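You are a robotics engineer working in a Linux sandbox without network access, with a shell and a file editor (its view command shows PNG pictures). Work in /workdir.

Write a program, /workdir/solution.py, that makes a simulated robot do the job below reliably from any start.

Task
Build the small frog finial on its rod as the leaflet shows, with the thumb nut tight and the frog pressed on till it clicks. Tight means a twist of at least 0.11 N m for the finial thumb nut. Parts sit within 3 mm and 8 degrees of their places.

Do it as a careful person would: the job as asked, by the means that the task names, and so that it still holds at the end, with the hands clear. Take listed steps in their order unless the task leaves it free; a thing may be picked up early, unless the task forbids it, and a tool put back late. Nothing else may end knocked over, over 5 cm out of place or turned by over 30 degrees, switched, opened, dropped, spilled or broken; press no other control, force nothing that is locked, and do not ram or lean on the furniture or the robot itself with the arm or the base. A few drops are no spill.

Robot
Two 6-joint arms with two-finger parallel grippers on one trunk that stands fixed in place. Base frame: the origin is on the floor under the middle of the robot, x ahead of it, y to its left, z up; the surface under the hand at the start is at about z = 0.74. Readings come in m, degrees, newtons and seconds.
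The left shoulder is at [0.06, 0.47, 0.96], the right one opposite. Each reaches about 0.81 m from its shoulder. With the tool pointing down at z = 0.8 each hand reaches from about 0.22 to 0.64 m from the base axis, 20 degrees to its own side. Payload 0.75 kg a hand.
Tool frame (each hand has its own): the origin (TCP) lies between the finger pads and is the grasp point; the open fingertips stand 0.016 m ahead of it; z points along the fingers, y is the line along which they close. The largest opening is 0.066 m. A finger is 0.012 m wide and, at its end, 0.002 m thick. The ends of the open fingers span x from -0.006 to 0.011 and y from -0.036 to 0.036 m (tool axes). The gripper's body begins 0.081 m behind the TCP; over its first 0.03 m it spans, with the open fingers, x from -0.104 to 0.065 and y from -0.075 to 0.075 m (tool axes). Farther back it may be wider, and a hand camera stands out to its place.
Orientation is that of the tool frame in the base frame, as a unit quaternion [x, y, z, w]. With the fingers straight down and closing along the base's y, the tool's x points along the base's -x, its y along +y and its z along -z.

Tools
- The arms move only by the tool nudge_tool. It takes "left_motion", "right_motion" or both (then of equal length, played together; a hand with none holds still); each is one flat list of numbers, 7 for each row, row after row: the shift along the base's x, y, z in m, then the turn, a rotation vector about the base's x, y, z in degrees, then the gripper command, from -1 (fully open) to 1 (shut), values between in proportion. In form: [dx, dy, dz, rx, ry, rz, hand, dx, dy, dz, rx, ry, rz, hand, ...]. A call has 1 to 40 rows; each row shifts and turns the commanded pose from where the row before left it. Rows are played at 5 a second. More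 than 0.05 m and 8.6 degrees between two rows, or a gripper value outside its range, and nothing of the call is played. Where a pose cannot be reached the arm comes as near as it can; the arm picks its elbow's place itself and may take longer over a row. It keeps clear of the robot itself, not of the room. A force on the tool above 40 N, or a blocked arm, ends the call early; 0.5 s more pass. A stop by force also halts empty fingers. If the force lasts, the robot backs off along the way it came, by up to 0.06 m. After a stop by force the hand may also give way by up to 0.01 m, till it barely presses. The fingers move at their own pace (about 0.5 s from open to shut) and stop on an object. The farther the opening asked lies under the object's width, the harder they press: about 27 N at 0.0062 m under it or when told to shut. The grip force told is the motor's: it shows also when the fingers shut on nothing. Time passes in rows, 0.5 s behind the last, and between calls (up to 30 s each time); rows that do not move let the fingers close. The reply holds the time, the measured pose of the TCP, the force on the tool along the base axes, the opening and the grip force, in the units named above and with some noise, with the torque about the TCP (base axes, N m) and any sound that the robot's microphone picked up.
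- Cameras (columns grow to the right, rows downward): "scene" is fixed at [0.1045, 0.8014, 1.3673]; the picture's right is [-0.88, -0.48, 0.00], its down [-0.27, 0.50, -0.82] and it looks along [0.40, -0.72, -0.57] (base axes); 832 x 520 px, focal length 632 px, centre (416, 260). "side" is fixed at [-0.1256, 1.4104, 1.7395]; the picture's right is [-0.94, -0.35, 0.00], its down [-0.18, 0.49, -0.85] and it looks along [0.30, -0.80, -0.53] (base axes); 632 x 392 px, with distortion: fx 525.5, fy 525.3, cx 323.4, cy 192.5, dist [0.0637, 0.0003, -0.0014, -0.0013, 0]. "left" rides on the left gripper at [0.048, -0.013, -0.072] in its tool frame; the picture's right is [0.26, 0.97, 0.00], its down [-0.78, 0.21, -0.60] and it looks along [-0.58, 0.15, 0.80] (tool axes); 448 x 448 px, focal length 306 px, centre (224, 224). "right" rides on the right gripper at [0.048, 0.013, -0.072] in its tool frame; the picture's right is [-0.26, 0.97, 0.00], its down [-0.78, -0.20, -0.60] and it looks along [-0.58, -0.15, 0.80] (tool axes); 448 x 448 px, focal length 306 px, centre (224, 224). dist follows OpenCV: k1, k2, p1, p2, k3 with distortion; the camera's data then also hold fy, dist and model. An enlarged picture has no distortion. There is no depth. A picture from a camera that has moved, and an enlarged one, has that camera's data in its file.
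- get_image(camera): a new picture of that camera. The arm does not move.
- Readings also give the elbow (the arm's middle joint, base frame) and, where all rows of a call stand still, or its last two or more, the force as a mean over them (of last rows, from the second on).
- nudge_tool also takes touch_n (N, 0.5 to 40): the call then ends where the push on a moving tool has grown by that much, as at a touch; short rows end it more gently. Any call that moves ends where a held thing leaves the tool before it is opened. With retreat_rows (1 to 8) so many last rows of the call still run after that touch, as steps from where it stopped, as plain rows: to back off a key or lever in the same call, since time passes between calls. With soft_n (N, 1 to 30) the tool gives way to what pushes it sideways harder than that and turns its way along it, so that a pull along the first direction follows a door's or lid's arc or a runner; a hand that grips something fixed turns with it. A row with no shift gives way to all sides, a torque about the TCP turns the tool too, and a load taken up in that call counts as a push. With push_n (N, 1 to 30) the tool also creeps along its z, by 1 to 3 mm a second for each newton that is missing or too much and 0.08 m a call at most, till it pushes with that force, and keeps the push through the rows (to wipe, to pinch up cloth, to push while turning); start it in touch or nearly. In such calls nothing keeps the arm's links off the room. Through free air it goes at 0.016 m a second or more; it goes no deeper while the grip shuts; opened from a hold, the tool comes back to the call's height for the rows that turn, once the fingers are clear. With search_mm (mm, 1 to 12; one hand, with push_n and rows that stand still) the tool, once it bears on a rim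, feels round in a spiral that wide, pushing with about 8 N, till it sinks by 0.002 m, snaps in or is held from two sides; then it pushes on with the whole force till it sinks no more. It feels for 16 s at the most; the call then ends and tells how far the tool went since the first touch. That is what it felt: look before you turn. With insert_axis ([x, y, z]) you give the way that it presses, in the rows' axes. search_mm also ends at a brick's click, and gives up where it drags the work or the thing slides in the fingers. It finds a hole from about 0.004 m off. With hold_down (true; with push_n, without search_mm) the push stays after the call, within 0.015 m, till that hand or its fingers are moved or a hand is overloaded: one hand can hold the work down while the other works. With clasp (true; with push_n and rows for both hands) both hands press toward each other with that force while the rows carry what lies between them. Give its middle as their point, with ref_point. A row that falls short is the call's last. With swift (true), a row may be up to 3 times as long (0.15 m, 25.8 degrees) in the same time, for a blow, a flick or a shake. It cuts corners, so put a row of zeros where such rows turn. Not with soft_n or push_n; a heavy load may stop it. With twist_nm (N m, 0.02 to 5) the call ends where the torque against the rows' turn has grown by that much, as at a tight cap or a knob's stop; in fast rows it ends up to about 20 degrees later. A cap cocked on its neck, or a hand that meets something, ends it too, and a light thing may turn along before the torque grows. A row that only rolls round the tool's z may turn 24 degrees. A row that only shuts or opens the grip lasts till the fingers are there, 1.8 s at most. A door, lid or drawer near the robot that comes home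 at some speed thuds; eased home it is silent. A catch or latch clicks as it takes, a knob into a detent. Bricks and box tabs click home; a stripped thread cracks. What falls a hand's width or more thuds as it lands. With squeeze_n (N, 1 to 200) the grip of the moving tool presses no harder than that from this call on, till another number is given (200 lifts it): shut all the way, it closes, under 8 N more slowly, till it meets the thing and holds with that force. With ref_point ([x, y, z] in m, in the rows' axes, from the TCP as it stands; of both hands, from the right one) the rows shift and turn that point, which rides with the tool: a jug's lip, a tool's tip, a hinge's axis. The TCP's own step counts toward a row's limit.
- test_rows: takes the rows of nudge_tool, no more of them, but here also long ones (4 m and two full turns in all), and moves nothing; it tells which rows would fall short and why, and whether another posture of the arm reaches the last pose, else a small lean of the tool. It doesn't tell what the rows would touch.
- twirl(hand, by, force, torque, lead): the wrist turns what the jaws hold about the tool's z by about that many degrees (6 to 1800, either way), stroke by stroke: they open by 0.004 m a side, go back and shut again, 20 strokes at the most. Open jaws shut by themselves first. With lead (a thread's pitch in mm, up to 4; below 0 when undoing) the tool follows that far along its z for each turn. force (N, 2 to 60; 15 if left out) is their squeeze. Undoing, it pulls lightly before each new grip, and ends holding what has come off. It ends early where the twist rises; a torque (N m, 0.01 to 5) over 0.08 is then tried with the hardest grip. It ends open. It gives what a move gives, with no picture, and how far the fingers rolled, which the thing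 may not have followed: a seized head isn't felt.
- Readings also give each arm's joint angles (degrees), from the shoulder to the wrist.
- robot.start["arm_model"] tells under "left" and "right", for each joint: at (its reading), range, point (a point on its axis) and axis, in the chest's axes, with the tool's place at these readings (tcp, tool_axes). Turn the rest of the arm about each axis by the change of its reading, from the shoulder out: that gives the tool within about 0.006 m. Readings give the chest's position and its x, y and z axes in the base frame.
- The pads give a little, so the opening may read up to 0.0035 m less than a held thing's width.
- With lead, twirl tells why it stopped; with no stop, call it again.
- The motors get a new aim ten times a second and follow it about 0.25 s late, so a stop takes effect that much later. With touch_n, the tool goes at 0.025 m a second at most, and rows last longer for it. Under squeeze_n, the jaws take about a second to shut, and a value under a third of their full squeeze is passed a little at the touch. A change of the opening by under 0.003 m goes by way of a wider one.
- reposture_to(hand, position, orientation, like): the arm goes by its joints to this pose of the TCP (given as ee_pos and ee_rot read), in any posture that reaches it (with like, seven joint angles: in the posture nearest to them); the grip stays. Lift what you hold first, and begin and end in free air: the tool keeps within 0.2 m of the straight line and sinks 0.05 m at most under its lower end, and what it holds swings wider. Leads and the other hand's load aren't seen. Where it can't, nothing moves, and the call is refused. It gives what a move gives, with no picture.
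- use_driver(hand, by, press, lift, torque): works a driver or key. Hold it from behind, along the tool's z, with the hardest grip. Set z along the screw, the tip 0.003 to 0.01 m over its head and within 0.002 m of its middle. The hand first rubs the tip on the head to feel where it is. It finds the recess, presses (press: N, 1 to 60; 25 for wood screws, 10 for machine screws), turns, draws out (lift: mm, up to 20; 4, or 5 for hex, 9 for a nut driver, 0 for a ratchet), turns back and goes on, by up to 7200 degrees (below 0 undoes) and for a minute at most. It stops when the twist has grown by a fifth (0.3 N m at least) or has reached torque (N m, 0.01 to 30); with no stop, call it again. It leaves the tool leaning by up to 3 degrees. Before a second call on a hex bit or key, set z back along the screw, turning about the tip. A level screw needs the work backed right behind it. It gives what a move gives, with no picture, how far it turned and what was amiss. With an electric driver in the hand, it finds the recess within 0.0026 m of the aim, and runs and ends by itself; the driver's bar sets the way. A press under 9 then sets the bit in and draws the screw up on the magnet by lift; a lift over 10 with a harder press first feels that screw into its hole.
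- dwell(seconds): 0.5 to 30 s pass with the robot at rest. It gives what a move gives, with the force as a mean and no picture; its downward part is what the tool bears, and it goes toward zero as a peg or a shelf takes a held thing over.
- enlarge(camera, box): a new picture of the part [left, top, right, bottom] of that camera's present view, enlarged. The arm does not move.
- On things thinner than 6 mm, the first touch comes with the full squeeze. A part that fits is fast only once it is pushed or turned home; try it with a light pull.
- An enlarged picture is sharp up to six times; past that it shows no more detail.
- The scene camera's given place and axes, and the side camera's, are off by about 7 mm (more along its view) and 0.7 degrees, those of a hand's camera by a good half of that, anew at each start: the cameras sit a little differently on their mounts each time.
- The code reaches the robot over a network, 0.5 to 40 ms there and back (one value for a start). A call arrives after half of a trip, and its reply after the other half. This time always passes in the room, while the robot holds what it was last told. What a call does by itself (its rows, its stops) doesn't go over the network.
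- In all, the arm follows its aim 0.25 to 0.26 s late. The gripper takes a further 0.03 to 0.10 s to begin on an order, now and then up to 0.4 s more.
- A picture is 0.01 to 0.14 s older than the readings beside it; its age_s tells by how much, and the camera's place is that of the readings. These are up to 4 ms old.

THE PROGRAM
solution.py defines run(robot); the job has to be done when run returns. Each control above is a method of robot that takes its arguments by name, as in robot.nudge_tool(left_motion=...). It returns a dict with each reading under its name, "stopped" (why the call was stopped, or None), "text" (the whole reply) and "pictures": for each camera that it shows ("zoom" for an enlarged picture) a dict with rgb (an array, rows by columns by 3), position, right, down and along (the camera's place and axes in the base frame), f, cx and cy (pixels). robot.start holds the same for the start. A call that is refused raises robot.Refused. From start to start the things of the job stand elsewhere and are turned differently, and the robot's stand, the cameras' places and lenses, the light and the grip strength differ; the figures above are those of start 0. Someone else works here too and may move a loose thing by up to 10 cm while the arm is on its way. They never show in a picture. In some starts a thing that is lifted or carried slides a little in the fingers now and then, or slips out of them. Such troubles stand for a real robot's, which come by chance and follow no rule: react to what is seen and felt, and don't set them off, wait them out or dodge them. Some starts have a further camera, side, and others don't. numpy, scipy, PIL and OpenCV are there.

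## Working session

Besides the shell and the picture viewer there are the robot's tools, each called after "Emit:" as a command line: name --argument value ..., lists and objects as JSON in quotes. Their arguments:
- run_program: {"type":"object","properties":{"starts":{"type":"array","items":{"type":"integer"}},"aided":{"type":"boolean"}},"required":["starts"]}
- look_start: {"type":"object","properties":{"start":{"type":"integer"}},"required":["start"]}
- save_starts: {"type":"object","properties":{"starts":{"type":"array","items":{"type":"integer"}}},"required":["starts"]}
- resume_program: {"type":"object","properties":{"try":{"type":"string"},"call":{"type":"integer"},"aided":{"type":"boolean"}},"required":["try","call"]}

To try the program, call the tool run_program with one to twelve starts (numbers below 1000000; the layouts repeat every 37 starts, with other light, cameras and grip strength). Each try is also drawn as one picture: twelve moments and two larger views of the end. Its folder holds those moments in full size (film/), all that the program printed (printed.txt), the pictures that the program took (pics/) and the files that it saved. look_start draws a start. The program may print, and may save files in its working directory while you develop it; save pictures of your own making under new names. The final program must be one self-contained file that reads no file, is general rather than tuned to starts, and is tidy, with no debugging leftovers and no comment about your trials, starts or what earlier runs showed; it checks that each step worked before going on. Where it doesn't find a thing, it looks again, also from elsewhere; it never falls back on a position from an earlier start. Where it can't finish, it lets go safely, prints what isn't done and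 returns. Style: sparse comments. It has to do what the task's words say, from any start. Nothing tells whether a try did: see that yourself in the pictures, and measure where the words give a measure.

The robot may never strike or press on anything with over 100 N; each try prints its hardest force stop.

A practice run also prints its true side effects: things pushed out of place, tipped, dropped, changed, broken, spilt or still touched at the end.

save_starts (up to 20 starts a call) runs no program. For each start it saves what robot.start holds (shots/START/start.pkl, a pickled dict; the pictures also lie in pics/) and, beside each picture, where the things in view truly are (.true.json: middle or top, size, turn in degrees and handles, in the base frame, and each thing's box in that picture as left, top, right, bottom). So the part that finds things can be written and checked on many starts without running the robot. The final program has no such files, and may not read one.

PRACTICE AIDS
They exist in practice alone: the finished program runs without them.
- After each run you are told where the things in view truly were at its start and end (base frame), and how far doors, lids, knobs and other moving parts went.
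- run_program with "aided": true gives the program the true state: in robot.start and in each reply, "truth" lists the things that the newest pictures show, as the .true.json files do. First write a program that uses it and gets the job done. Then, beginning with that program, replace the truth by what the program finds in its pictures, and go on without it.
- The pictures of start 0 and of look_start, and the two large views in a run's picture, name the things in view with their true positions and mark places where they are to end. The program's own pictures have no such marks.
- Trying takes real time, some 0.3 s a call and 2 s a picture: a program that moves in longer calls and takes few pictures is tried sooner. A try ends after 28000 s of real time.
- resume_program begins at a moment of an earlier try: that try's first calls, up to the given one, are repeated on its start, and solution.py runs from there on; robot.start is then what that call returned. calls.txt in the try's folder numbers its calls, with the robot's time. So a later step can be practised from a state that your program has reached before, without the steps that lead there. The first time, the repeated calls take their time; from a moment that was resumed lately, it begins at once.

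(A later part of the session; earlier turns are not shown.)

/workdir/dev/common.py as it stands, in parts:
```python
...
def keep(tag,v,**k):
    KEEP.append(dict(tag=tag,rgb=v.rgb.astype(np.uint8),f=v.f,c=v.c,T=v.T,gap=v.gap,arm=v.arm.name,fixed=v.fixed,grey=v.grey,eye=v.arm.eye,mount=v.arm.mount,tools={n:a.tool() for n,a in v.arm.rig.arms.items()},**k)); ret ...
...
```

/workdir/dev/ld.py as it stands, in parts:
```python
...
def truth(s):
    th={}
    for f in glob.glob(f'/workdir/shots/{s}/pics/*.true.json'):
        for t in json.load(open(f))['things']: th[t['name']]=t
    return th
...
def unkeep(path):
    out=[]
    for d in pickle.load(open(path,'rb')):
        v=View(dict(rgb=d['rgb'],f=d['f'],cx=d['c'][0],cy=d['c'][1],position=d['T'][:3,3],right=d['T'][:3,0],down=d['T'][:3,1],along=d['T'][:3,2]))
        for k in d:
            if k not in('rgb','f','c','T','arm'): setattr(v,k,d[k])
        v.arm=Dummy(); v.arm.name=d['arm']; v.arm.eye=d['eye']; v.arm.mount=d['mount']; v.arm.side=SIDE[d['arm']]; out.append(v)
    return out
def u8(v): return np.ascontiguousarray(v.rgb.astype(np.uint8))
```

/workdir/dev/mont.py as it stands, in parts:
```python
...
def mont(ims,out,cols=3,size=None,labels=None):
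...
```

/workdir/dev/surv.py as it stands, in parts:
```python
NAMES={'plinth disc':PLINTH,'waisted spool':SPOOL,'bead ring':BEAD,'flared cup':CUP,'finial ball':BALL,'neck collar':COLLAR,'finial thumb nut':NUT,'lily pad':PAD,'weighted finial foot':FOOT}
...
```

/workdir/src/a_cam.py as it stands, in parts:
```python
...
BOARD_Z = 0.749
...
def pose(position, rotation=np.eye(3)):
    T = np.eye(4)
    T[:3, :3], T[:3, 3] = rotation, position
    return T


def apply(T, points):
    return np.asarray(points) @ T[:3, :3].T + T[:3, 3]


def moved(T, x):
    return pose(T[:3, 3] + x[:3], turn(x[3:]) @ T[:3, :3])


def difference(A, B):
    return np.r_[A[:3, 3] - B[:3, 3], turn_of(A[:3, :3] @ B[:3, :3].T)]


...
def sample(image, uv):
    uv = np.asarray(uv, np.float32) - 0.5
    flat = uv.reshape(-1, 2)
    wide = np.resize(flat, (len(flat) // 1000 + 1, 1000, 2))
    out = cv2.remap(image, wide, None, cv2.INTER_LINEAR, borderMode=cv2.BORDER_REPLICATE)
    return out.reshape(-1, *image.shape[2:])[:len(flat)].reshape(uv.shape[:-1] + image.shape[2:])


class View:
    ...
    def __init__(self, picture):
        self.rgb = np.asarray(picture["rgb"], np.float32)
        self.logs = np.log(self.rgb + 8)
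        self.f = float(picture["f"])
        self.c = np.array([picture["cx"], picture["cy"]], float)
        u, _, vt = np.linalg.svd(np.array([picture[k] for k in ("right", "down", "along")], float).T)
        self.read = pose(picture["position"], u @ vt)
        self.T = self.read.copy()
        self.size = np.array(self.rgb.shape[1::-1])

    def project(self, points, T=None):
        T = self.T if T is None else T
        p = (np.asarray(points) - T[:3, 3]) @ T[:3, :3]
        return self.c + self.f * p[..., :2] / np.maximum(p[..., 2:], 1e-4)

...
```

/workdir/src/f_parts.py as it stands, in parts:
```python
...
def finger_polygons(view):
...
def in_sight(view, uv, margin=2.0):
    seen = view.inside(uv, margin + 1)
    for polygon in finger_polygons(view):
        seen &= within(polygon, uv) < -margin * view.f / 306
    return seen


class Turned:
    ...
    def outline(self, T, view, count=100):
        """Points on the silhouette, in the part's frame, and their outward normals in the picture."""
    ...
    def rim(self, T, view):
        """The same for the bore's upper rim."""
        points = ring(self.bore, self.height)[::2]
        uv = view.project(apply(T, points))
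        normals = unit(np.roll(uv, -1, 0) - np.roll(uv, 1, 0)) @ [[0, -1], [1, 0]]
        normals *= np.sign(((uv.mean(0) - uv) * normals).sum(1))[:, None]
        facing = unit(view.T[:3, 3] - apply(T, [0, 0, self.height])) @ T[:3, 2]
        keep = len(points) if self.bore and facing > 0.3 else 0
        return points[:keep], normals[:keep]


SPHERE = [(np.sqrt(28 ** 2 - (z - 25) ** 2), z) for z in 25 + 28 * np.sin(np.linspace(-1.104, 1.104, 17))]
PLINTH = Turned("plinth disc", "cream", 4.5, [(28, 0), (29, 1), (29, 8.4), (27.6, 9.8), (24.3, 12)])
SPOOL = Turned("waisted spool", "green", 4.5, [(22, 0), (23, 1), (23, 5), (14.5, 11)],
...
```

```bash
cd /workdir; cat dev/common.py dev/ld.py dev/surv.py dev/mont.py; cat tmp/t3.py
```

```text
import pickle
np.set_printoptions(suppress=True,linewidth=170,precision=2)
KEEP=[]
def keep(tag,v,**k):
    KEEP.append(dict(tag=tag,rgb=v.rgb.astype(np.uint8),f=v.f,c=v.c,T=v.T,gap=v.gap,arm=v.arm.name,fixed=v.fixed,grey=v.grey,eye=v.arm.eye,mount=v.arm.mount,tools={n:a.tool() for n,a in v.arm.rig.arms.items()},**k)); return v
def dump(): pickle.dump(KEEP,open('keep.pkl','wb'))
def park0(a):
    a.glide(pose([*a.tool()[:2,3],max(1.02,a.tool()[2,3])],a.tool()[:3,:3]))
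    p=a.shoulder()+[.27,-.05*a.side,.1]; a.glide(pose(p,tool_axes(a.heading(p))))
def boot(robot):
    rig=Rig(robot)
    truth={t['name']:t for t in robot.start['truth']}
    B=np.array(truth['finial project board']['centre'])*[1,1,0]
    for a in rig.arms.values():
        a.origin=B.copy(); v=a.view(robot.start['pictures'][a.name]); a.locate(v); keep('start',v)
    for a in rig.arms.values(): park0(a)
    for a in rig.arms.values():
        vs=[]
        for p,hd,tilt,roll in (((-.13,.25,1.05),0,0,0),((-.13,.05,1.05),0,0,0),((-.1,.15,1.0),-.8,.3,0),((-.05,.1,1.0),-.7,0,-.8),((0,.25,1.0),-.5,-.2,1.2)):
            a.glide(pose(np.multiply(p,[1,a.side,1]),tool_axes(hd*a.side,tilt,roll*a.side))); vs.append(keep('survey',a.look()))
        print('fingers',calibrate_fingers(a,vs),a.errors[12:])
        park0(a)
    yaw=np.mean([a.errors[5] for a in rig.arms.values()])
    rig.toW=lambda c: about(2,yaw)@(np.array(c)-B)
    rig.truth=truth
    return rig
def aim(a,target,dist,heading,tilt,roll=0):
    R=tool_axes(heading,tilt,roll); return pose(np.asarray(target)-R@(a.eye[:3,3]+a.eye[:3,2]*dist),R)

def settle(a,T,n=4,tol=.0008):
    for i in range(n):
        a.glide(T); e=difference(a.tool(),T)
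        if norm(e[:2])<tol and abs(e[2])<2*tol: break
    return e*1e3
def up(T,dz): return moved(T,np.r_[0,0,dz,0,0,0])
def grasp_pose(a,xy,tipz,tilt,roll=0):
    R=tool_axes(a.heading(xy),tilt,roll); return pose(np.r_[xy[:2],BOARD_Z+tipz]-R@TIP,R)
TIPZ={'plinth disc':.002,'waisted spool':.02,'bead ring':.0015,'flared cup':.004,'finial ball':.019,'neck collar':.002,'lily pad':.0015,'finial thumb nut':.002,'little frog':.003}
import glob, json, pickle, sys, numpy as np
from PIL import Image
sys.path.insert(0,'/workdir/dev')
from mont import mont
for _f in sorted(glob.glob('/workdir/src/*.py')): exec(compile(open(_f).read(),_f,'exec'))
np.set_printoptions(suppress=True,linewidth=170,precision=2)
def loadpic(p):
    d=json.load(open(p[:-4]+'.json')); d['rgb']=np.array(Image.open(p).convert('RGB')); return d
def start(s): return pickle.load(open(f'/workdir/shots/{s}/start.pkl','rb'))
def truth(s):
    th={}
    for f in glob.glob(f'/workdir/shots/{s}/pics/*.true.json'):
        for t in json.load(open(f))['things']: th[t['name']]=t
    return th
class Dummy: pass
def unkeep(path):
    out=[]
    for d in pickle.load(open(path,'rb')):
        v=View(dict(rgb=d['rgb'],f=d['f'],cx=d['c'][0],cy=d['c'][1],position=d['T'][:3,3],right=d['T'][:3,0],down=d['T'][:3,1],along=d['T'][:3,2]))
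        for k in d:
            if k not in('rgb','f','c','T','arm'): setattr(v,k,d[k])
        v.arm=Dummy(); v.arm.name=d['arm']; v.arm.eye=d['eye']; v.arm.mount=d['mount']; v.arm.side=SIDE[d['arm']]; out.append(v)
    return out
def u8(v): return np.ascontiguousarray(v.rgb.astype(np.uint8))
NAMES={'plinth disc':PLINTH,'waisted spool':SPOOL,'bead ring':BEAD,'flared cup':CUP,'finial ball':BALL,'neck collar':COLLAR,'finial thumb nut':NUT,'lily pad':PAD,'weighted finial foot':FOOT}
def start_views(s):
    st=start(s); th=truth(s); B=np.array(th['finial project board']['centre'])*[1,1,0]
    rb=Dummy(); rb.start=st; rig=Rig(rb); vs=[]
    for a in rig.arms.values():
        a.origin=B.copy(); v=a.view(st['pictures'][a.name]); a.locate(v); vs.append(v)
    yaw=-np.radians(th['finial project board']['yaw']+90)
    return vs,{n:np.r_[(about(2,yaw)@(np.array(t['centre'])-B))[:2],BOARD_Z] for n,t in th.items()}
import sys, numpy as np
from PIL import Image, ImageDraw
def mont(ims,out,cols=3,size=None,labels=None):
    ims=[Image.open(i).convert('RGB') if isinstance(i,str) else Image.fromarray(np.ascontiguousarray(i)) for i in ims]
    if size: ims=[i.resize((size,int(i.height*size/i.width)),Image.LANCZOS) for i in ims]
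    w=max(i.width for i in ims);h=max(i.height for i in ims);rows=-(-len(ims)//cols)
    M=Image.new('RGB',(w*cols,h*rows))
    for k,i in enumerate(ims):
        if labels: ImageDraw.Draw(i).text((3,3),str(labels[k]),fill=(255,255,0))
        M.paste(i,(k%cols*w,k//cols*h))
    M.save(out)
if __name__=='__main__': mont(sys.argv[4:],sys.argv[1],int(sys.argv[2]),int(sys.argv[3]) or None,[a.split('/')[-1][:-4] for a in sys.argv[4:]])
def run(robot):
  rig=boot(robot); L,R=rig.arms['left'],rig.arms['right']
  try:
    for n,tz in TIPZ.items():
        a=L if rig.truth[n]['centre'][1]>0 else R; o=R if a is L else L
        c=rig.toW(rig.truth[n]['centre'])
        roll=0
        if 'frog' in n: roll=-wrap(np.radians(rig.truth[n]['yaw'])-a.heading(c),np.pi); print('roll',roll)
        tilt=next(t for t in np.arange(0,.8,.05) if a.reaches(up(grasp_pose(a,c,tz,t,roll),.1)))
        G=grasp_pose(a,c,tz,tilt,roll); a.glide(pose([*G[:2,3],.98],G[:3,:3])); a.glide(up(G,.06)); keep('pre',a.look(),name=n,at=c)
        settle(a,up(G,.025)); a.glide(G,speed=.03); e=settle(a,G,2); keep('down',a.look(),name=n,at=c)
        r=a.set_gap(0); T0=a.tool(); print(n,'tilt',tilt,e,'gap',a.value('finger_gap'),a.value('grasp_force'),difference(T0,G)*1e3)
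        held=inv(T0)@pose([*c[:2],BOARD_Z])
        a.glide(up(G,.2)); p=np.array([-.12,.05*a.side,.98]); a.glide(pose(p,tool_axes(a.heading(p),max(tilt,.15))))
        keep('held',a.look(),name=n,held=held); keep('heldz',a.zoom(apply(a.tool()@held,[[0,.033,0],[0,-.033,0],[.03,0,.04]])),name=n,held=held)
        p=np.array([-.13,.03*a.side,1.0]); a.glide(pose(p,tool_axes(a.heading(p),max(tilt,.25))))
        P=(a.tool()@held)[:3,3]
        hd=o.heading(P); 
        T=aim(o,P+[0,0,.03],.22,hd,1.0); o.glide(up(T,.0)); o.look(); keep('side',o.zoom(P+[[0,0,-.015],[0,0,.055]]),name=n,held=held,by=a.name)
        T=aim(o,P+[0,0,.03],.22,hd,1.3); print(o.reaches(T),np.degrees(o.joints_for(T)))
        park0(o)
        a.glide(pose([*G[:2,3],.98],G[:3,:3])); settle(a,up(G,.02),2); a.glide(G,speed=.03); a.set_gap(.066); a.glide(up(G,.1)); park0(a)
  finally: dump()
```

View /workdir/start0/pics/000_scene.png

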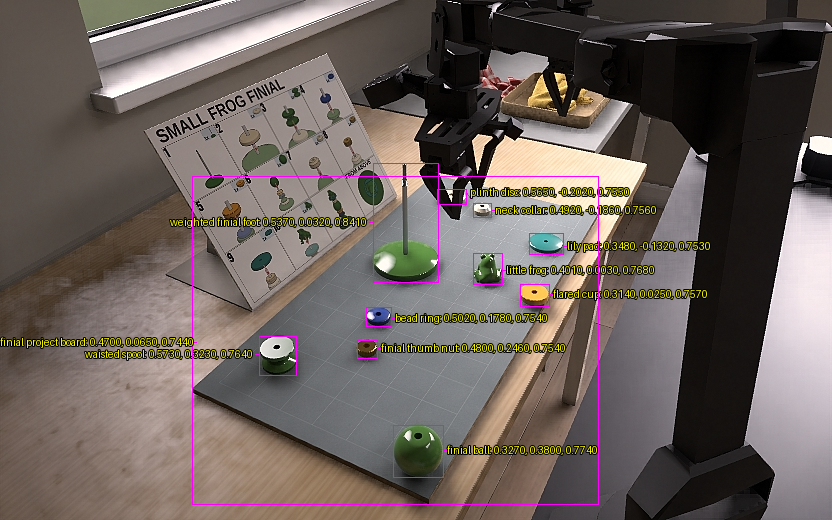

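```bash
cd /workdir; ls runs runs/008_start10 tmp pics | head -120; cat shots/0/pics/*scene.true.json | python3 -c "
import json,sys
d=json.load(sys.stdin)
for t in d['things']: print(t)
"
```

```text
pics:

runs:
002_start0
003_start0
004_start8
005_start15
006_start8
007_start15
008_start10

runs/008_start10:
calls.txt
film
film.png
keep.pkl
pics
printed.txt
solution.py

tmp:
a.png
b.png
cal.pkl
cal.py
cal2.py
col.py
fing.py
g.py
k.py
ov.py
ov2.py
prof.py
rid.py
sc0.png
sc12.png
sc16.png
sc4.png
sc8.png
t1.py
t2.py
t3.py
v.py
{'name': 'weighted finial foot', 'centre': [0.537, 0.032, 0.841], 'size': [0.11, 0.11, 0.185], 'yaw': -132.0, 'tilt': 0, 'foot_top_z': [0.749, 0.934], 'box': [373, 163, 438, 282]}
{'name': 'plinth disc', 'centre': [0.565, -0.202, 0.755], 'size': [0.058, 0.055, 0.012], 'yaw': 162.0, 'tilt': 0, 'foot_top_z': [0.749, 0.761], 'box': [437, 189, 466, 204]}
{'name': 'waisted spool', 'centre': [0.573, 0.323, 0.764], 'size': [0.046, 0.044, 0.03], 'yaw': -171.0, 'tilt': 0, 'foot_top_z': [0.749, 0.779], 'box': [259, 336, 296, 375]}
{'name': 'bead ring', 'centre': [0.502, 0.178, 0.754], 'size': [0.036, 0.034, 0.01], 'yaw': 36.0, 'tilt': 0, 'foot_top_z': [0.749, 0.759], 'box': [366, 307, 391, 326]}
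{'name': 'flared cup', 'centre': [0.314, 0.025, 0.757], 'size': [0.044, 0.042, 0.016], 'yaw': -160.0, 'tilt': 0, 'foot_top_z': [0.749, 0.765], 'box': [520, 284, 549, 306]}
{'name': 'finial ball', 'centre': [0.327, 0.38, 0.774], 'size': [0.056, 0.053, 0.05], 'yaw': -106.0, 'tilt': 0, 'foot_top_z': [0.749, 0.799], 'box': [393, 425, 443, 477]}
{'name': 'neck collar', 'centre': [0.492, -0.186, 0.756], 'size': [0.034, 0.032, 0.014], 'yaw': 155.0, 'tilt': 0, 'foot_top_z': [0.749, 0.763], 'box': [473, 203, 491, 217]}
{'name': 'lily pad', 'centre': [0.348, -0.132, 0.753], 'size': [0.058, 0.055, 0.009], 'yaw': -163.0, 'tilt': 0, 'foot_top_z': [0.749, 0.758], 'box': [529, 233, 563, 254]}
{'name': 'finial thumb nut', 'centre': [0.48, 0.246, 0.754], 'size': [0.027, 0.027, 0.011], 'yaw': 122.0, 'tilt': 0, 'foot_top_z': [0.749, 0.76], 'box': [357, 340, 377, 358]}
{'name': 'little frog', 'centre': [0.401, 0.003, 0.768], 'size': [0.046, 0.042, 0.039], 'yaw': 36.0, 'tilt': 0, 'foot_top_z': [0.749, 0.788], 'box': [473, 253, 502, 284]}
{'name': 'finial project board', 'centre': [0.47, 0.065, 0.744], 'size': [0.7, 0.35, 0.009], 'yaw': -90.0, 'tilt': 0, 'foot_top_z': [0.74, 0.749], 'box': [192, 176, 598, 504]}
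```

```bash
cd /workdir; ls runs/002_start0 runs/002_start0/pics runs/003_start0/pics runs/004_start8/pics; cat runs/002_start0/solution.py | tail -40; cat runs/008_start10/printed.txt | cut -c1-220
```

```text
runs/002_start0:
calls.txt
film
film.png
pics
printed.txt
solution.py

runs/002_start0/pics:
000_left.json
000_left.png
000_right.json
000_right.png
000_scene.json
000_scene.png
000_side.json
000_side.png
001_zoom.json
001_zoom.png
002_zoom.json
002_zoom.png
003_zoom.json
003_zoom.png
004_zoom.json
004_zoom.png
005_zoom.json
005_zoom.png
006_zoom.json
006_zoom.png
007_zoom.json
007_zoom.png
008_zoom.json
008_zoom.png
009_zoom.json
009_zoom.png

runs/003_start0/pics:
000_left.json
000_left.png
000_right.json
000_right.png
000_scene.json
000_scene.png
000_side.json
000_side.png
004_left.json
004_left.png
048_left.json
048_left.png
050_left.json
050_left.png
052_left.json
052_left.png
055_left.json
055_left.png
057_left.json
057_left.png
059_left.json
059_left.png
060_zoom.json
060_zoom.png

runs/004_start8/pics:
000_left.json
000_left.png
000_right.json
000_right.png
000_scene.json
000_scene.png
000_side.json
000_side.png
005_right.json
005_right.png
006_zoom.json
006_zoom.png
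008_right.json
008_right.png
009_zoom.json
009_zoom.png
017_left.json
017_left.png
018_zoom.json
018_zoom.png
020_left.json
020_left.png
021_zoom.json
021_zoom.png
029_left.json
029_left.png
030_zoom.json
030_zoom.png
032_left.json
032_left.png
033_zoom.json
033_zoom.png
040_right.json
040_right.png
041_zoom.json
041_zoom.png
044_right.json
044_right.png
045_zoom.json
045_zoom.png
052_left.json
052_left.png
053_zoom.json
053_zoom.png
055_left.json
055_left.png
056_zoom.json
056_zoom.png
064_right.json
064_right.png
import pickle
def run(robot):
    print({k:v for k,v in robot.start.items() if k!='pictures'})
    print([m for m in dir(robot) if not m.startswith('_')])
    for box in ([140,50,400,310],[140,90,280,230],[250,50,390,190],[180,190,320,310],[270,130,400,260],[340,150,480,290],[440,180,580,320],[240,290,400,390],[370,400,470,490]):
        r=robot.enlarge(camera='scene',box=box)
        p=r['pictures']['zoom']
        print(r['text'], p['rgb'].shape, {k:v for k,v in p.items() if k!='rgb'})
fingers (array([-0.  ,  0.01,  0.01, -0.  ,  0.  ,  0.  ]), np.float64(0.24379760287894237)) [-0.    0.01  0.    0.    0.   -0.  ]
fingers (array([ 0., -0., -0.,  0.,  0., -0.]), np.float64(0.21641263394850768)) [ 0.   -0.   -0.    0.01 -0.01 -0.  ]
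plinth disc tilt 0.0 [ 0.92  0.08 -0.12  2.05 -6.76  0.31] gap 0.0564 29.8 [ 1.83  0.88  1.21  1.57 -4.79 -1.35]
False [ -73.86   10.82  129.03  171.     31.77 -175.74]
waisted spool tilt 0.0 [ 0.31 -0.52  0.16  6.07 -1.26 -1.89] gap 0.045 30.0 [ 0.87 -1.07  0.39  2.37 -1.11  0.03]
False [  68.53  -10.54  158.38 -169.38   44.92  174.02]
bead ring tilt 0.0 [-0.18  0.23 -0.16 -4.69  1.09  4.74] gap 0.0335 30.1 [-0.04  0.32 -0.13 -4.82 -1.21  4.3 ]
False [ -73.88    9.54  128.79  170.25   30.48 -174.94]
flared cup tilt 0.0 [-0.57  0.39 -1.28 -0.01  1.38  3.1 ] gap 0.0421 29.9 [-0.38 -0.1  -1.39 -1.97  1.01  5.11]
False [ -73.8     9.58  129.15  170.58   31.   -175.26]
finial ball tilt 0.05 [ 2.07  0.17 -3.6   3.22 -3.09 -0.7 ] gap 0.0529 29.8 [ 1.87  0.58 -3.42  1.4  -3.92  1.16]
False [ -73.93   11.8   129.44  170.99   33.29 -175.87]
neck collar tilt 0.0 [ 0.57 -0.35  0.26  2.97 -2.64  3.29] gap 0.0329 29.8 [ 1.01  0.89  1.33  4.61 -6.4   9.49]
False [ -74.01    9.37  129.07  170.18   30.52 -174.97]
lily pad tilt 0.0 [ 0.69 -0.31 -0.8   0.39 -3.35  4.79] gap 0.0549 30.1 [ 0.27  0.23 -1.05  0.29 -3.34  3.48]
False [ -73.88    9.2   128.68  170.21   29.97 -174.92]
finial thumb nut tilt 0.0 [-0.13  0.19 -1.21 -0.31  1.54 41.02] gap 0.0255 29.9 [ 1.06 -0.8  -1.26 -4.83 -2.76 32.07]
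False [  69.43  -12.73  156.47 -168.62   40.96  172.75]
roll 0.31325185096130825
little frog tilt 0.0 [ 2.34  1.89  2.09  3.23 -8.67 -5.92] gap 0.0375 29.9 [ 2.75  1.69  2.49  3.23 -8.69 -5.88]
False [ -74.28   10.29  128.66  170.16   31.27 -174.92]
```

```bash
cd /workdir; python3 dev/mont.py tmp/a.png 2 640 runs/002_start0/pics/002_zoom.png runs/002_start0/pics/003_zoom.png runs/002_start0/pics/004_zoom.png runs/002_start0/pics/005_zoom.png; python3 dev/mont.py tmp/b.png 2 640 runs/003_start0/pics/05[79]_left.png runs/003_start0/pics/060_zoom.png runs/003_start0/pics/055_left.png
```

```text
(no output)
```

View /workdir/tmp/a.png

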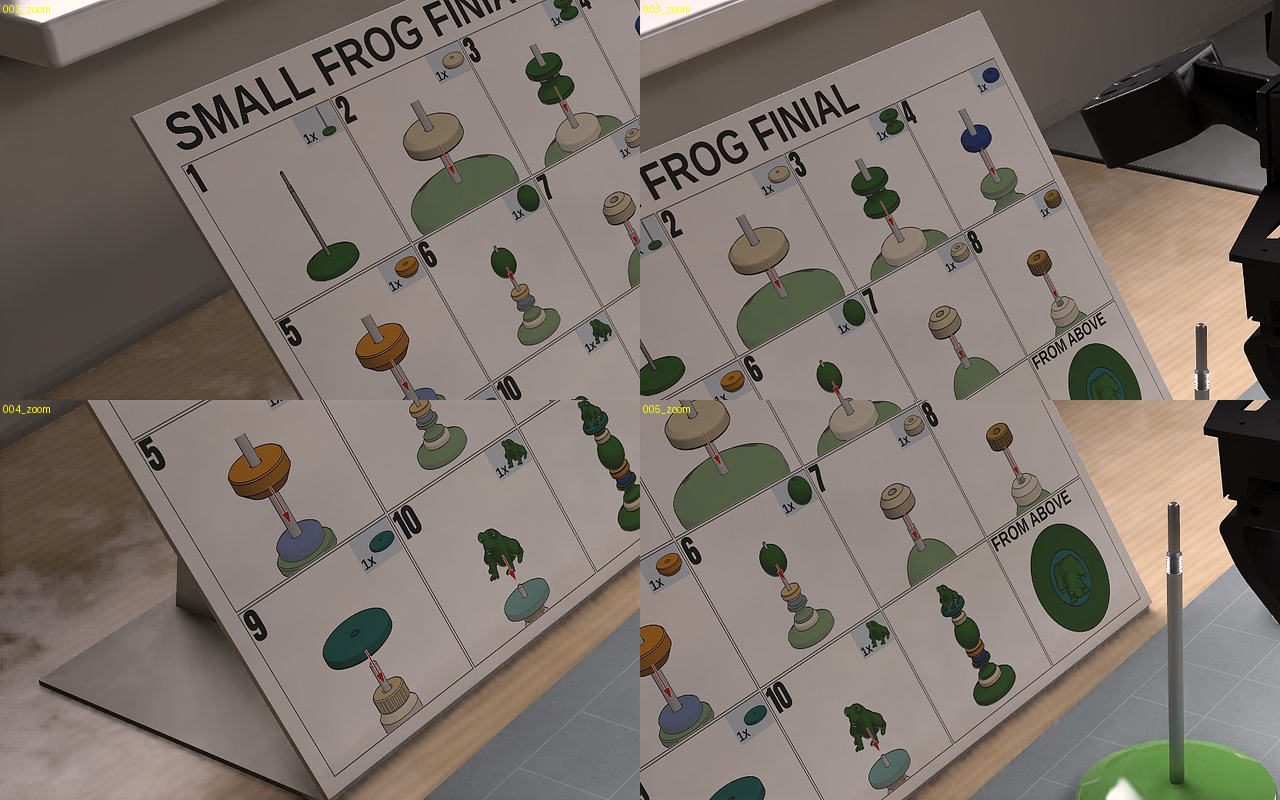

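```bash
cd /workdir; cat > tmp/v.py <<'E'
exec(open('dev/ld.py').read())
K=unkeep('runs/008_start10/keep.pkl')
ims=[u8(v) for v in K if v.tag=='held']
mont(ims,'tmp/a.png',3,448)
ims=[u8(v) for v in K if v.tag=='heldz']
print([i.shape for i in ims])
mont(ims,'tmp/b.png',3,448)
E
python3 tmp/v.py
```

```text
[(448, 448, 3), (448, 448, 3), (448, 448, 3), (448, 448, 3), (448, 448, 3), (448, 448, 3), (448, 448, 3), (448, 448, 3), (448, 448, 3)]
```

View /workdir/tmp/a.png

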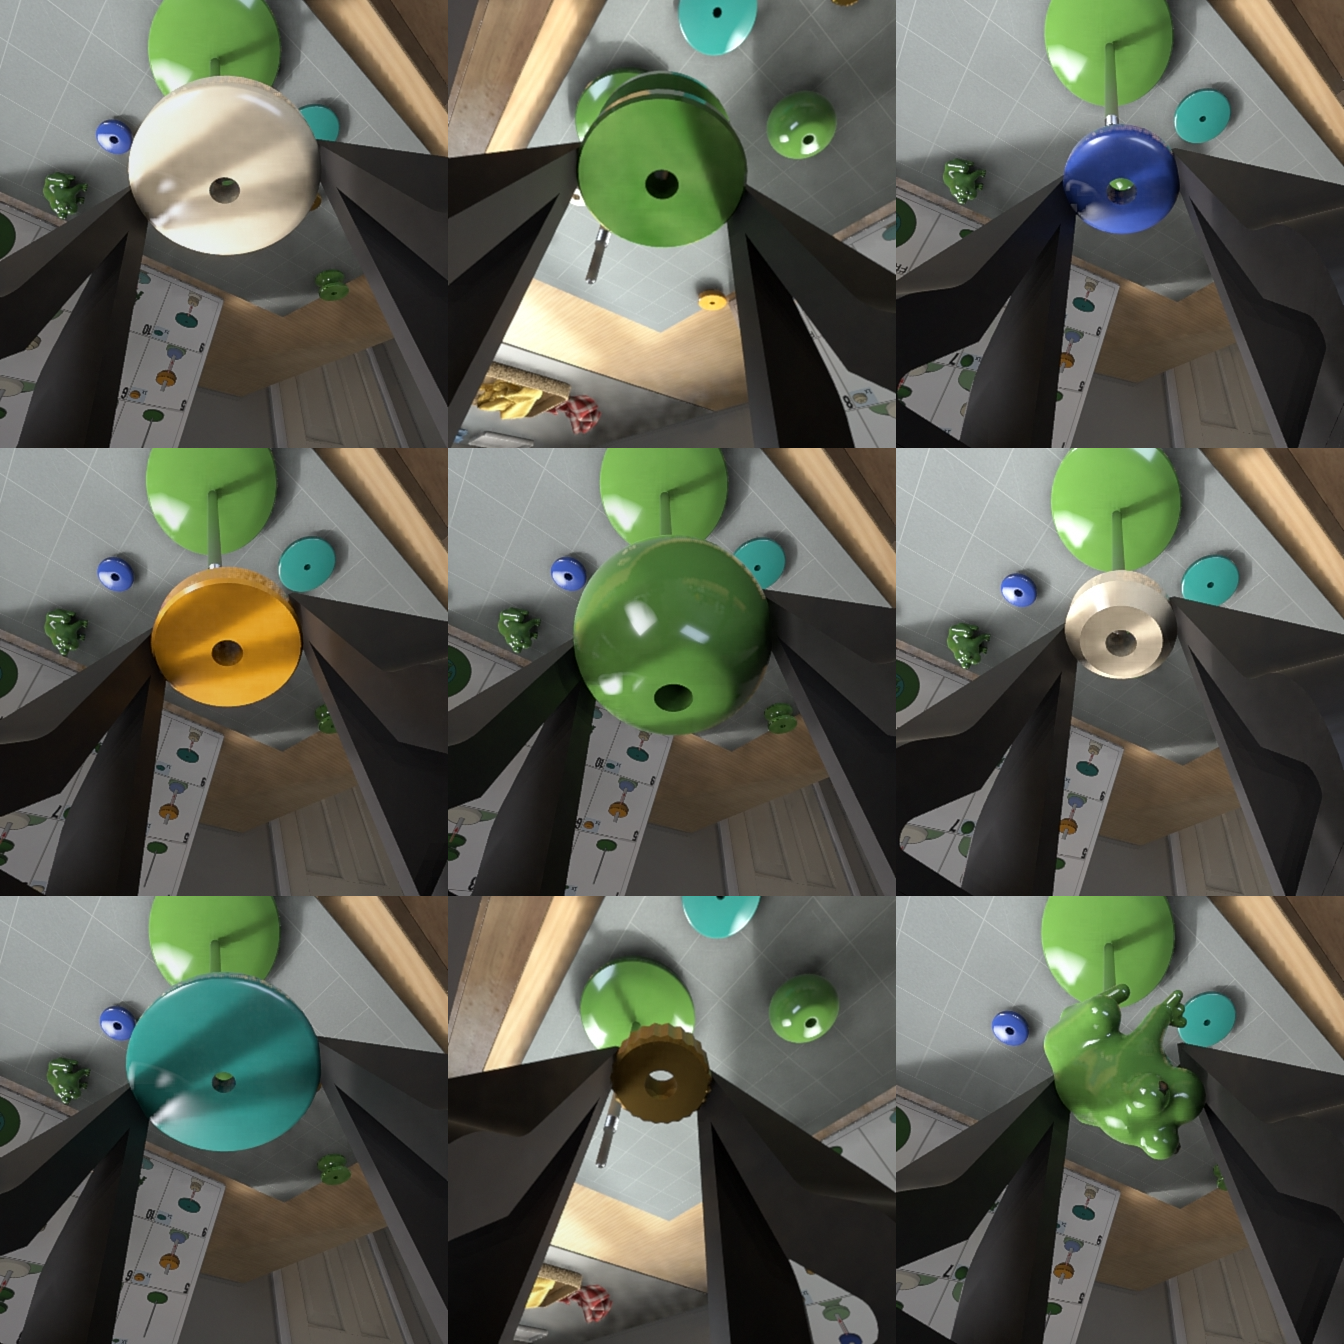

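```bash
cd /workdir; cat > src/g_fit.py <<'E'


CONTRAST = np.array([[0.35, 0.35, 0.35], [1, -1, 0], [0, -1, 1]], np.float32).T


def contour(shape, T, view):
    points, normals = shape.edges(T, view)
    seen = in_sight(view, view.project(apply(T, points)))
    return points[seen], normals[seen]


def search_shape(shape, T, views, span):
    """The shift of T within span, along each axis, that lays the shape's contour best on edges."""
    step = 1.6 * min(norm(v.T[:3, 3] - T[:3, 3]) / v.f for v in views)
    axes = [np.linspace(-s, s, 2 * int(min(s / step, 30 if span[2] == 0 else 10)) + 1) for s in span]
    shifts = np.array(np.meshgrid(*[a - a.mean() for a in axes])).reshape(3, -1).T
    score = -0.5 * np.sum(np.square(shifts / (np.array(span) + 1e-9)), 1)
    for view in views:
        points, normals = contour(shape, T, view)
        if len(points):
            uv = view.project(apply(T, points[::2]) + shifts[:, None])
            across, along = (norm(sample(view.soft, uv + d) - sample(view.soft, uv - d), axis=2)
                             for d in (1.5 * normals[::2], 1.5 * normals[::2] @ [[0, 1], [-1, 0]]))
            score += ((across - along) / (across + along + 0.12)).sum(1)
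    return pose(T[:3, 3] + shifts[score.argmax()], T[:3, :3])


def nearest_edges(view, uv, normals, reach):
    """Offset along each normal to the likeliest edge, and that edge's clearness from 0 to 1."""
    steps = np.arange(-reach - 1, reach + 1.1, 0.25)
    profile = sample(view.rgb, uv[:, None] + steps[:, None] * normals[:, None])
    slope = norm((profile[:, 6:] - profile[:, :-6]) @ CONTRAST, axis=2) / (profile.mean((1, 2))[:, None] + 15)
    slope = cv2.GaussianBlur(slope, (7, 1), 1.5)
    low, peak, high, steps = slope[:, :-2], slope[:, 1:-1], slope[:, 2:], steps[4:-4]
    clear = np.where((peak > low) & (peak >= high), peak ** 2 / (peak ** 2 + 0.07 ** 2), 0)
    best = np.arange(len(uv)), np.argmax(clear * peak ** 0.3 * np.exp(-np.square(steps / reach)), 1)
    fine = 0.125 * (high - low)[best] / np.maximum((2 * peak - low - high)[best], 1e-6)
    return steps[best[1]] + np.clip(fine, -0.25, 0.25), clear[best]


def fit_shape(shape, T, views, spread, span=None):
    """Pose of the shape by its edges, moved from T as far as spread allows; and the share of edges met."""
    first, spread = T, np.maximum(spread, 1e-7)
    if span is not None:
        T = search_shape(shape, T, views, span)
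    for reach in (4, 3, 3, 2, 2, 2):
        rows = []
        for view in views:
            points, normals = contour(shape, T, view)
            if len(points):
                uv = view.project(apply(T, points))
                J = [((view.project(apply(moved(T, e), points)) - uv) * normals).sum(1) / 1e-5 for e in np.eye(6) * 1e-5]
                rows.append(np.column_stack([*J, *nearest_edges(view, uv, normals, reach)]))
        if sum(map(len, rows)) < 20:
            return T, 0.0
        rows = np.vstack(rows)
        J, offset, clear = rows[:, :6] * spread, rows[:, 6], rows[:, 7]
        gone, x = difference(T, first) / spread, np.zeros(6)
        for _ in range(4):
            w = clear / (1 + np.square((offset - J @ x) / (0.3 * reach))) ** 2
            x = np.linalg.solve(J.T @ (J * w[:, None]) + np.eye(6), J.T @ (w * offset) - gone)
        T = moved(T, x * spread)
    return T, float(np.mean(clear * np.exp(-np.square(offset - J @ x))))
E
python3 - <<'E'
import re
s=open('/workdir/src/a_cam.py').read()
s=s.replace("""        self.f = float(picture["f"])
""","""        self.soft = cv2.GaussianBlur(self.logs, (0, 0), 1.0) @ CONTRAST
        self.f = float(picture["f"])
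""").replace("""        self.size = np.array(self.rgb.shape[1::-1])
""","""        self.size = np.array(self.rgb.shape[1::-1])
        self.covers = []
""")
open('/workdir/src/a_cam.py','w').write(s)
s=open('/workdir/src/f_parts.py').read()
s=s.replace("""    for polygon in finger_polygons(view):
""","""    for polygon in finger_polygons(view) + view.covers:
""").replace("""        return points[:keep], normals[:keep]
""","""        return points[:keep], normals[:keep]

    def edges(self, T, view):
        return tuple(np.vstack(column) for column in zip(self.outline(T, view), self.rim(T, view)))
""")
open('/workdir/src/f_parts.py','w').write(s)
E
cat >> dev/ld.py <<'E'
def draw(v,items,crop=None,size=448,pad=1.3):
    """items: list of (shape,T)"""
    uvs=[v.project(apply(T,contour(s,T,v)[0])) for s,T in items]
    allp=np.vstack(uvs+[v.project([items[0][1][:3,3]])])
    if crop is None:
        c=(allp.min(0)+allp.max(0))/2; h=max(np.ptp(allp,axis=0).max()/2*pad,12)
    else: c,h=crop
    k=size/(2*h); M=np.array([[k,0,(-(c[0]-h)+.5)*k-.5],[0,k,(-(c[1]-h)+.5)*k-.5]])
    im=cv2.warpAffine(u8(v),M,(size,size),flags=cv2.INTER_CUBIC)
    for uv,col in zip(uvs,[(255,0,0),(0,255,255),(255,0,255),(255,255,0)]*5):
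        for p in (uv-(c-h))*k-.5: cv2.circle(im,tuple(int(round(x*16)) for x in p),16,col,-1,cv2.LINE_AA,4)
    return im
E
cat > tmp/v.py <<'E'
exec(open('dev/ld.py').read()); exec(open('dev/surv.py').read())
import time
K=unkeep('runs/008_start10/keep.pkl')
ims=[];ims2=[]
for v in K:
    if getattr(v,'name','') not in NAMES: continue
    P=NAMES[v.name]; t=time.time()
    if v.tag in('pre','down'):
        T0=pose([*v.at[:2],BOARD_Z]); T,s=fit_shape(P,T0,[v],[.01,.01,0,0,0,0],[.01,.01,0])
        if v.tag=='pre': ims.append(draw(v,[(P,T)]))
    elif v.tag in('held','heldz'):
        T0=v.T@inv(v.arm.eye)@v.held; T,s=fit_shape(P,T0,[v],[.003]*3+[.02]*3,[.005]*3)
        if v.tag=='held': ims2.append(draw(v,[(P,T)]))
    else: continue
    print(v.name,v.tag,difference(T,T0)*1e3,round(s,2),round(time.time()-t,2))
mont(ims,'tmp/a.png',4,400);mont(ims2,'tmp/b.png',4,400)
E
python3 tmp/v.py
```

```text
plinth disc pre [ 1.92 -0.56 -0.   -0.    0.    0.  ] 0.82 0.02
plinth disc down [ 1.9  -0.55  0.    0.   -0.    0.  ] 0.83 0.02
plinth disc held [ 1.09  1.15  1.11  3.06 -2.51 -0.21] 0.91 0.11
plinth disc heldz [ 1.12  1.2   1.05  4.16 -1.55  0.1 ] 0.89 0.07
waisted spool pre [-1.83  0.18 -0.   -0.   -0.    0.  ] 0.69 0.02
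waisted spool down [-1.77  0.2  -0.   -0.    0.    0.  ] 0.67 0.03
waisted spool held [-0.83  0.92 -0.77  2.38  4.45 -0.66] 0.87 0.06
waisted spool heldz [-0.85  1.01 -0.59  1.65  2.15 -0.26] 0.81 0.1
bead ring pre [ 0.83  0.41 -0.   -0.   -0.   -0.  ] 0.79 0.02
bead ring down [ 0.58  0.38  0.    0.   -0.    0.  ] 0.74 0.02
bead ring held [  0.31   0.69   0.57  13.8  -20.8   -1.67] 0.85 0.06
bead ring heldz [  0.32   0.71   0.55  16.58 -20.79  -1.44] 0.85 0.08
flared cup pre [ 1.38  1.21  0.   -0.   -0.   -0.  ] 0.77 0.02
flared cup down [ 1.44  1.54  0.    0.   -0.    0.  ] 0.8 0.02
flared cup held [ 1.08  1.39  0.54 -6.46 -3.92 -1.16] 0.9 0.06
flared cup heldz [ 1.09  1.37  0.53 -6.3  -4.41 -1.4 ] 0.86 0.07
finial ball pre [-0.19  0.14  0.   -0.    0.   -0.  ] 0.88 0.02
finial ball down [ 0.09  0.68  0.   -0.    0.   -0.  ] 0.77 0.03
finial ball held [ 1.25 -0.07  0.21  0.92 -0.71 -0.06] 0.74 0.05
finial ball heldz [ 1.33  0.02  0.31  4.39 -3.89 -0.22] 0.72 0.09
neck collar pre [ 1.24 -0.31  0.   -0.   -0.   -0.  ] 0.79 0.02
neck collar down [ 1.19 -0.3  -0.   -0.   -0.    0.  ] 0.87 0.02
neck collar held [ 0.91  1.    1.21  3.33 -3.21  0.14] 0.89 0.07
neck collar heldz [ 0.94  1.05  1.12  4.83 -3.6   0.4 ] 0.87 0.09
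lily pad pre [-0.16 -0.46 -0.   -0.    0.    0.  ] 0.66 0.02
lily pad down [-0.05 -0.48 -0.    0.   -0.    0.  ] 0.79 0.02
lily pad held [ 0.11 -0.63 -0.49  3.47 -8.79 -0.6 ] 0.85 0.07
lily pad heldz [ 0.07 -0.67 -0.44  4.84 -6.81 -0.74] 0.81 0.08
finial thumb nut pre [-0.74 -0.11  0.    0.    0.    0.  ] 0.74 0.02
finial thumb nut down [-0.74  0.19  0.   -0.    0.   -0.  ] 0.61 0.02
finial thumb nut held [ -0.08   0.92   0.53  -8.21 -10.98   0.65] 0.64 0.08
finial thumb nut heldz [-0.16  1.12  0.96 -4.52  1.38 -0.67] 0.52 0.1
```

View /workdir/tmp/b.png

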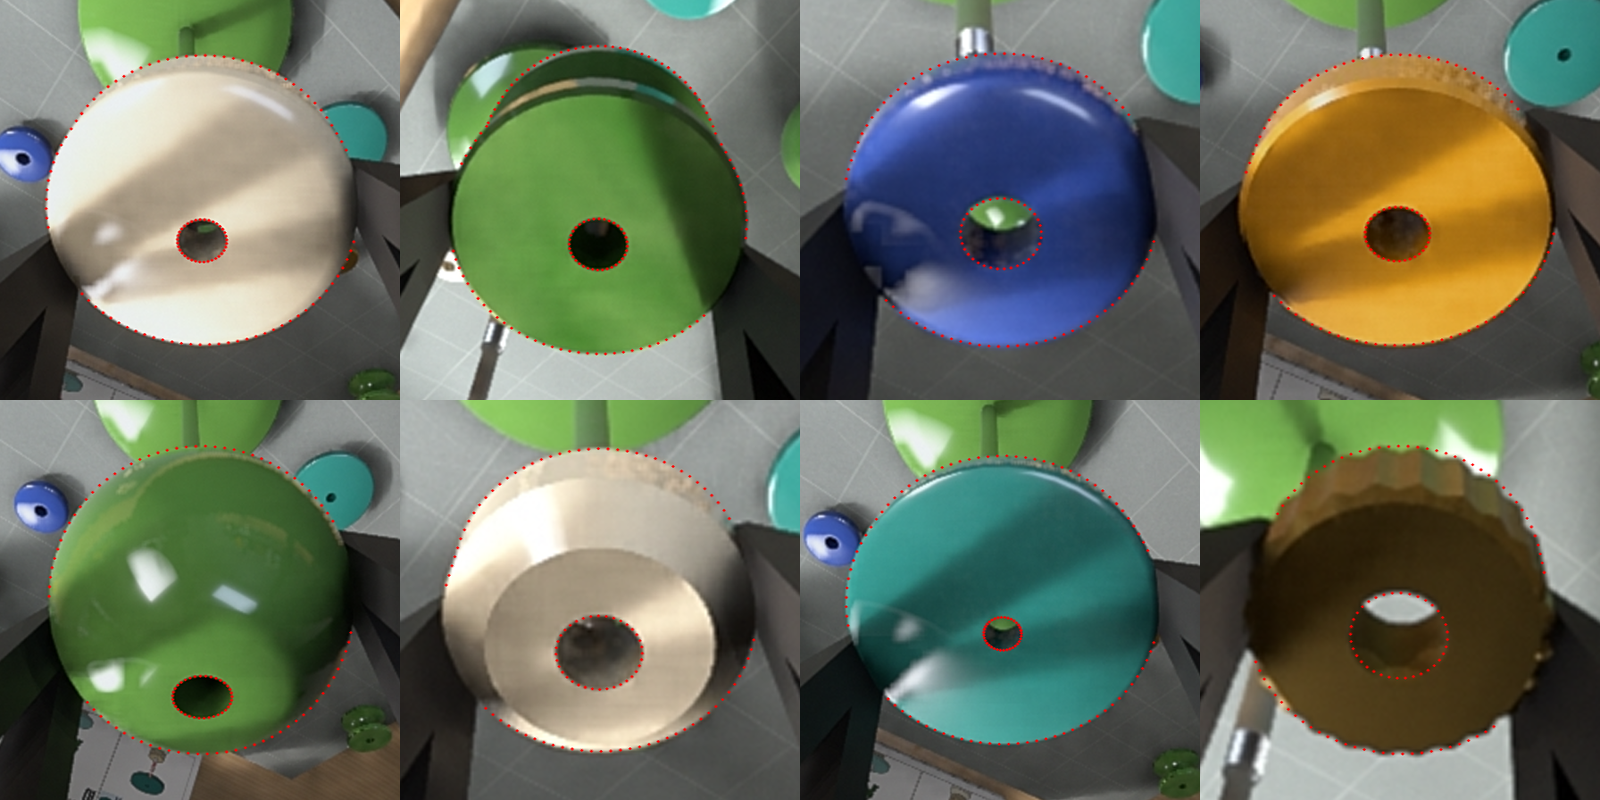

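```bash
cd /workdir; python3 - <<'E'
exec(open('dev/ld.py').read())
for s in range(20):
    th=truth(s); f=np.array(th['little frog']['centre']); F=np.array(th['weighted finial foot']['centre'])
    d=sorted((round(norm(np.array(t['centre'][:2])-f[:2]),3),n[:8]) for n,t in th.items() if 'frog' not in n and 'board' not in n)
    print(s,f[:2],np.round([norm(f[:2]-[.06,.47]),norm(f[:2]-[.06,-.47])],2),d[:2],'foot',F[:2],np.round([norm(F[:2]-[.06,.47]),norm(F[:2]-[.06,-.47])],2),round(norm(F[:2]-f[:2]),2), th['finial project board']['centre'][:2])
E
```

```text
0 [0.4 0. ] [0.58 0.58] [(np.float64(0.09), 'flared c'), (np.float64(0.139), 'weighted')] foot [0.54 0.03] [0.65 0.69] 0.14 [0.47, 0.065]
1 [ 0.42 -0.34] [0.89 0.39] [(np.float64(0.135), 'plinth d'), (np.float64(0.136), 'flared c')] foot [ 0.58 -0.13] [0.8  0.62] 0.26 [0.463, -0.026]
2 [ 0.57 -0.32] [0.94 0.53] [(np.float64(0.103), 'plinth d'), (np.float64(0.115), 'finial t')] foot [ 0.41 -0.09] [0.66 0.52] 0.28 [0.515, -0.032]
3 [ 0.44 -0.23] [0.8  0.45] [(np.float64(0.123), 'plinth d'), (np.float64(0.158), 'flared c')] foot [ 0.52 -0.04] [0.69 0.63] 0.21 [0.466, -0.043]
4 [0.62 0.03] [0.72 0.75] [(np.float64(0.133), 'plinth d'), (np.float64(0.153), 'waisted ')] foot [0.35 0.01] [0.55 0.56] 0.27 [0.47, 0.065]
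5 [0.55 0.07] [0.64 0.73] [(np.float64(0.109), 'flared c'), (np.float64(0.132), 'weighted')] foot [0.43 0.02] [0.58 0.62] 0.13 [0.463, 0.04]
6 [ 0.37 -0.14] [0.69 0.45] [(np.float64(0.134), 'plinth d'), (np.float64(0.152), 'lily pad')] foot [0.57 0.25] [0.56 0.88] 0.44 [0.462, -0.031]
7 [ 0.57 -0.2 ] [0.84 0.57] [(np.float64(0.078), 'neck col'), (np.float64(0.106), 'flared c')] foot [0.56 0.06] [0.65 0.73] 0.27 [0.47, 0.065]
8 [ 0.46 -0.21] [0.78 0.48] [(np.float64(0.148), 'neck col'), (np.float64(0.159), 'flared c')] foot [ 0.54 -0.02] [0.68 0.66] 0.21 [0.459, -0.011]
9 [ 0.42 -0.22] [0.78 0.44] [(np.float64(0.086), 'plinth d'), (np.float64(0.132), 'flared c')] foot [0.48 0.05] [0.6  0.66] 0.27 [0.414, 0.046]
10 [ 0.54 -0.17] [0.8  0.57] [(np.float64(0.1), 'bead rin'), (np.float64(0.114), 'flared c')] foot [ 0.32 -0.12] [0.65 0.43] 0.23 [0.42, -0.085]
11 [ 0.32 -0.05] [0.58 0.49] [(np.float64(0.077), 'flared c'), (np.float64(0.088), 'bead rin')] foot [ 0.5  -0.01] [0.65 0.64] 0.19 [0.417, 0.007]
12 [ 0.44 -0.36] [0.91 0.4 ] [(np.float64(0.094), 'flared c'), (np.float64(0.096), 'plinth d')] foot [ 0.53 -0.01] [0.67 0.65] 0.36 [0.47, -0.035]
13 [0.54 0.07] [0.62 0.72] [(np.float64(0.085), 'finial t'), (np.float64(0.186), 'weighted')] foot [0.36 0.12] [0.46 0.66] 0.19 [0.46, 0.129]
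14 [ 0.61 -0.31] [0.95 0.57] [(np.float64(0.156), 'finial t'), (np.float64(0.183), 'weighted')] foot [ 0.58 -0.13] [0.79 0.62] 0.18 [0.47, -0.085]
15 [ 0.6  -0.19] [0.85 0.61] [(np.float64(0.092), 'plinth d'), (np.float64(0.259), 'waisted ')] foot [0.56 0.07] [0.64 0.73] 0.26 [0.466, 0.023]
16 [ 0.26 -0.2 ] [0.7  0.34] [(np.float64(0.089), 'plinth d'), (np.float64(0.178), 'neck col')] foot [ 0.41 -0.02] [0.6  0.57] 0.24 [0.42, 0.015]
17 [ 0.46 -0.3 ] [0.87 0.43] [(np.float64(0.074), 'flared c'), (np.float64(0.114), 'plinth d')] foot [ 0.56 -0.1 ] [0.76 0.62] 0.22 [0.466, -0.096]
18 [ 0.28 -0.2 ] [0.7  0.35] [(np.float64(0.1), 'plinth d'), (np.float64(0.168), 'flared c')] foot [ 0.52 -0.06] [0.7  0.61] 0.27 [0.414, 0.097]
19 [ 0.41 -0.22] [0.77 0.43] [(np.float64(0.077), 'plinth d'), (np.float64(0.127), 'neck col')] foot [ 0.38 -0.05] [0.61 0.53] 0.18 [0.472, -0.01]
```

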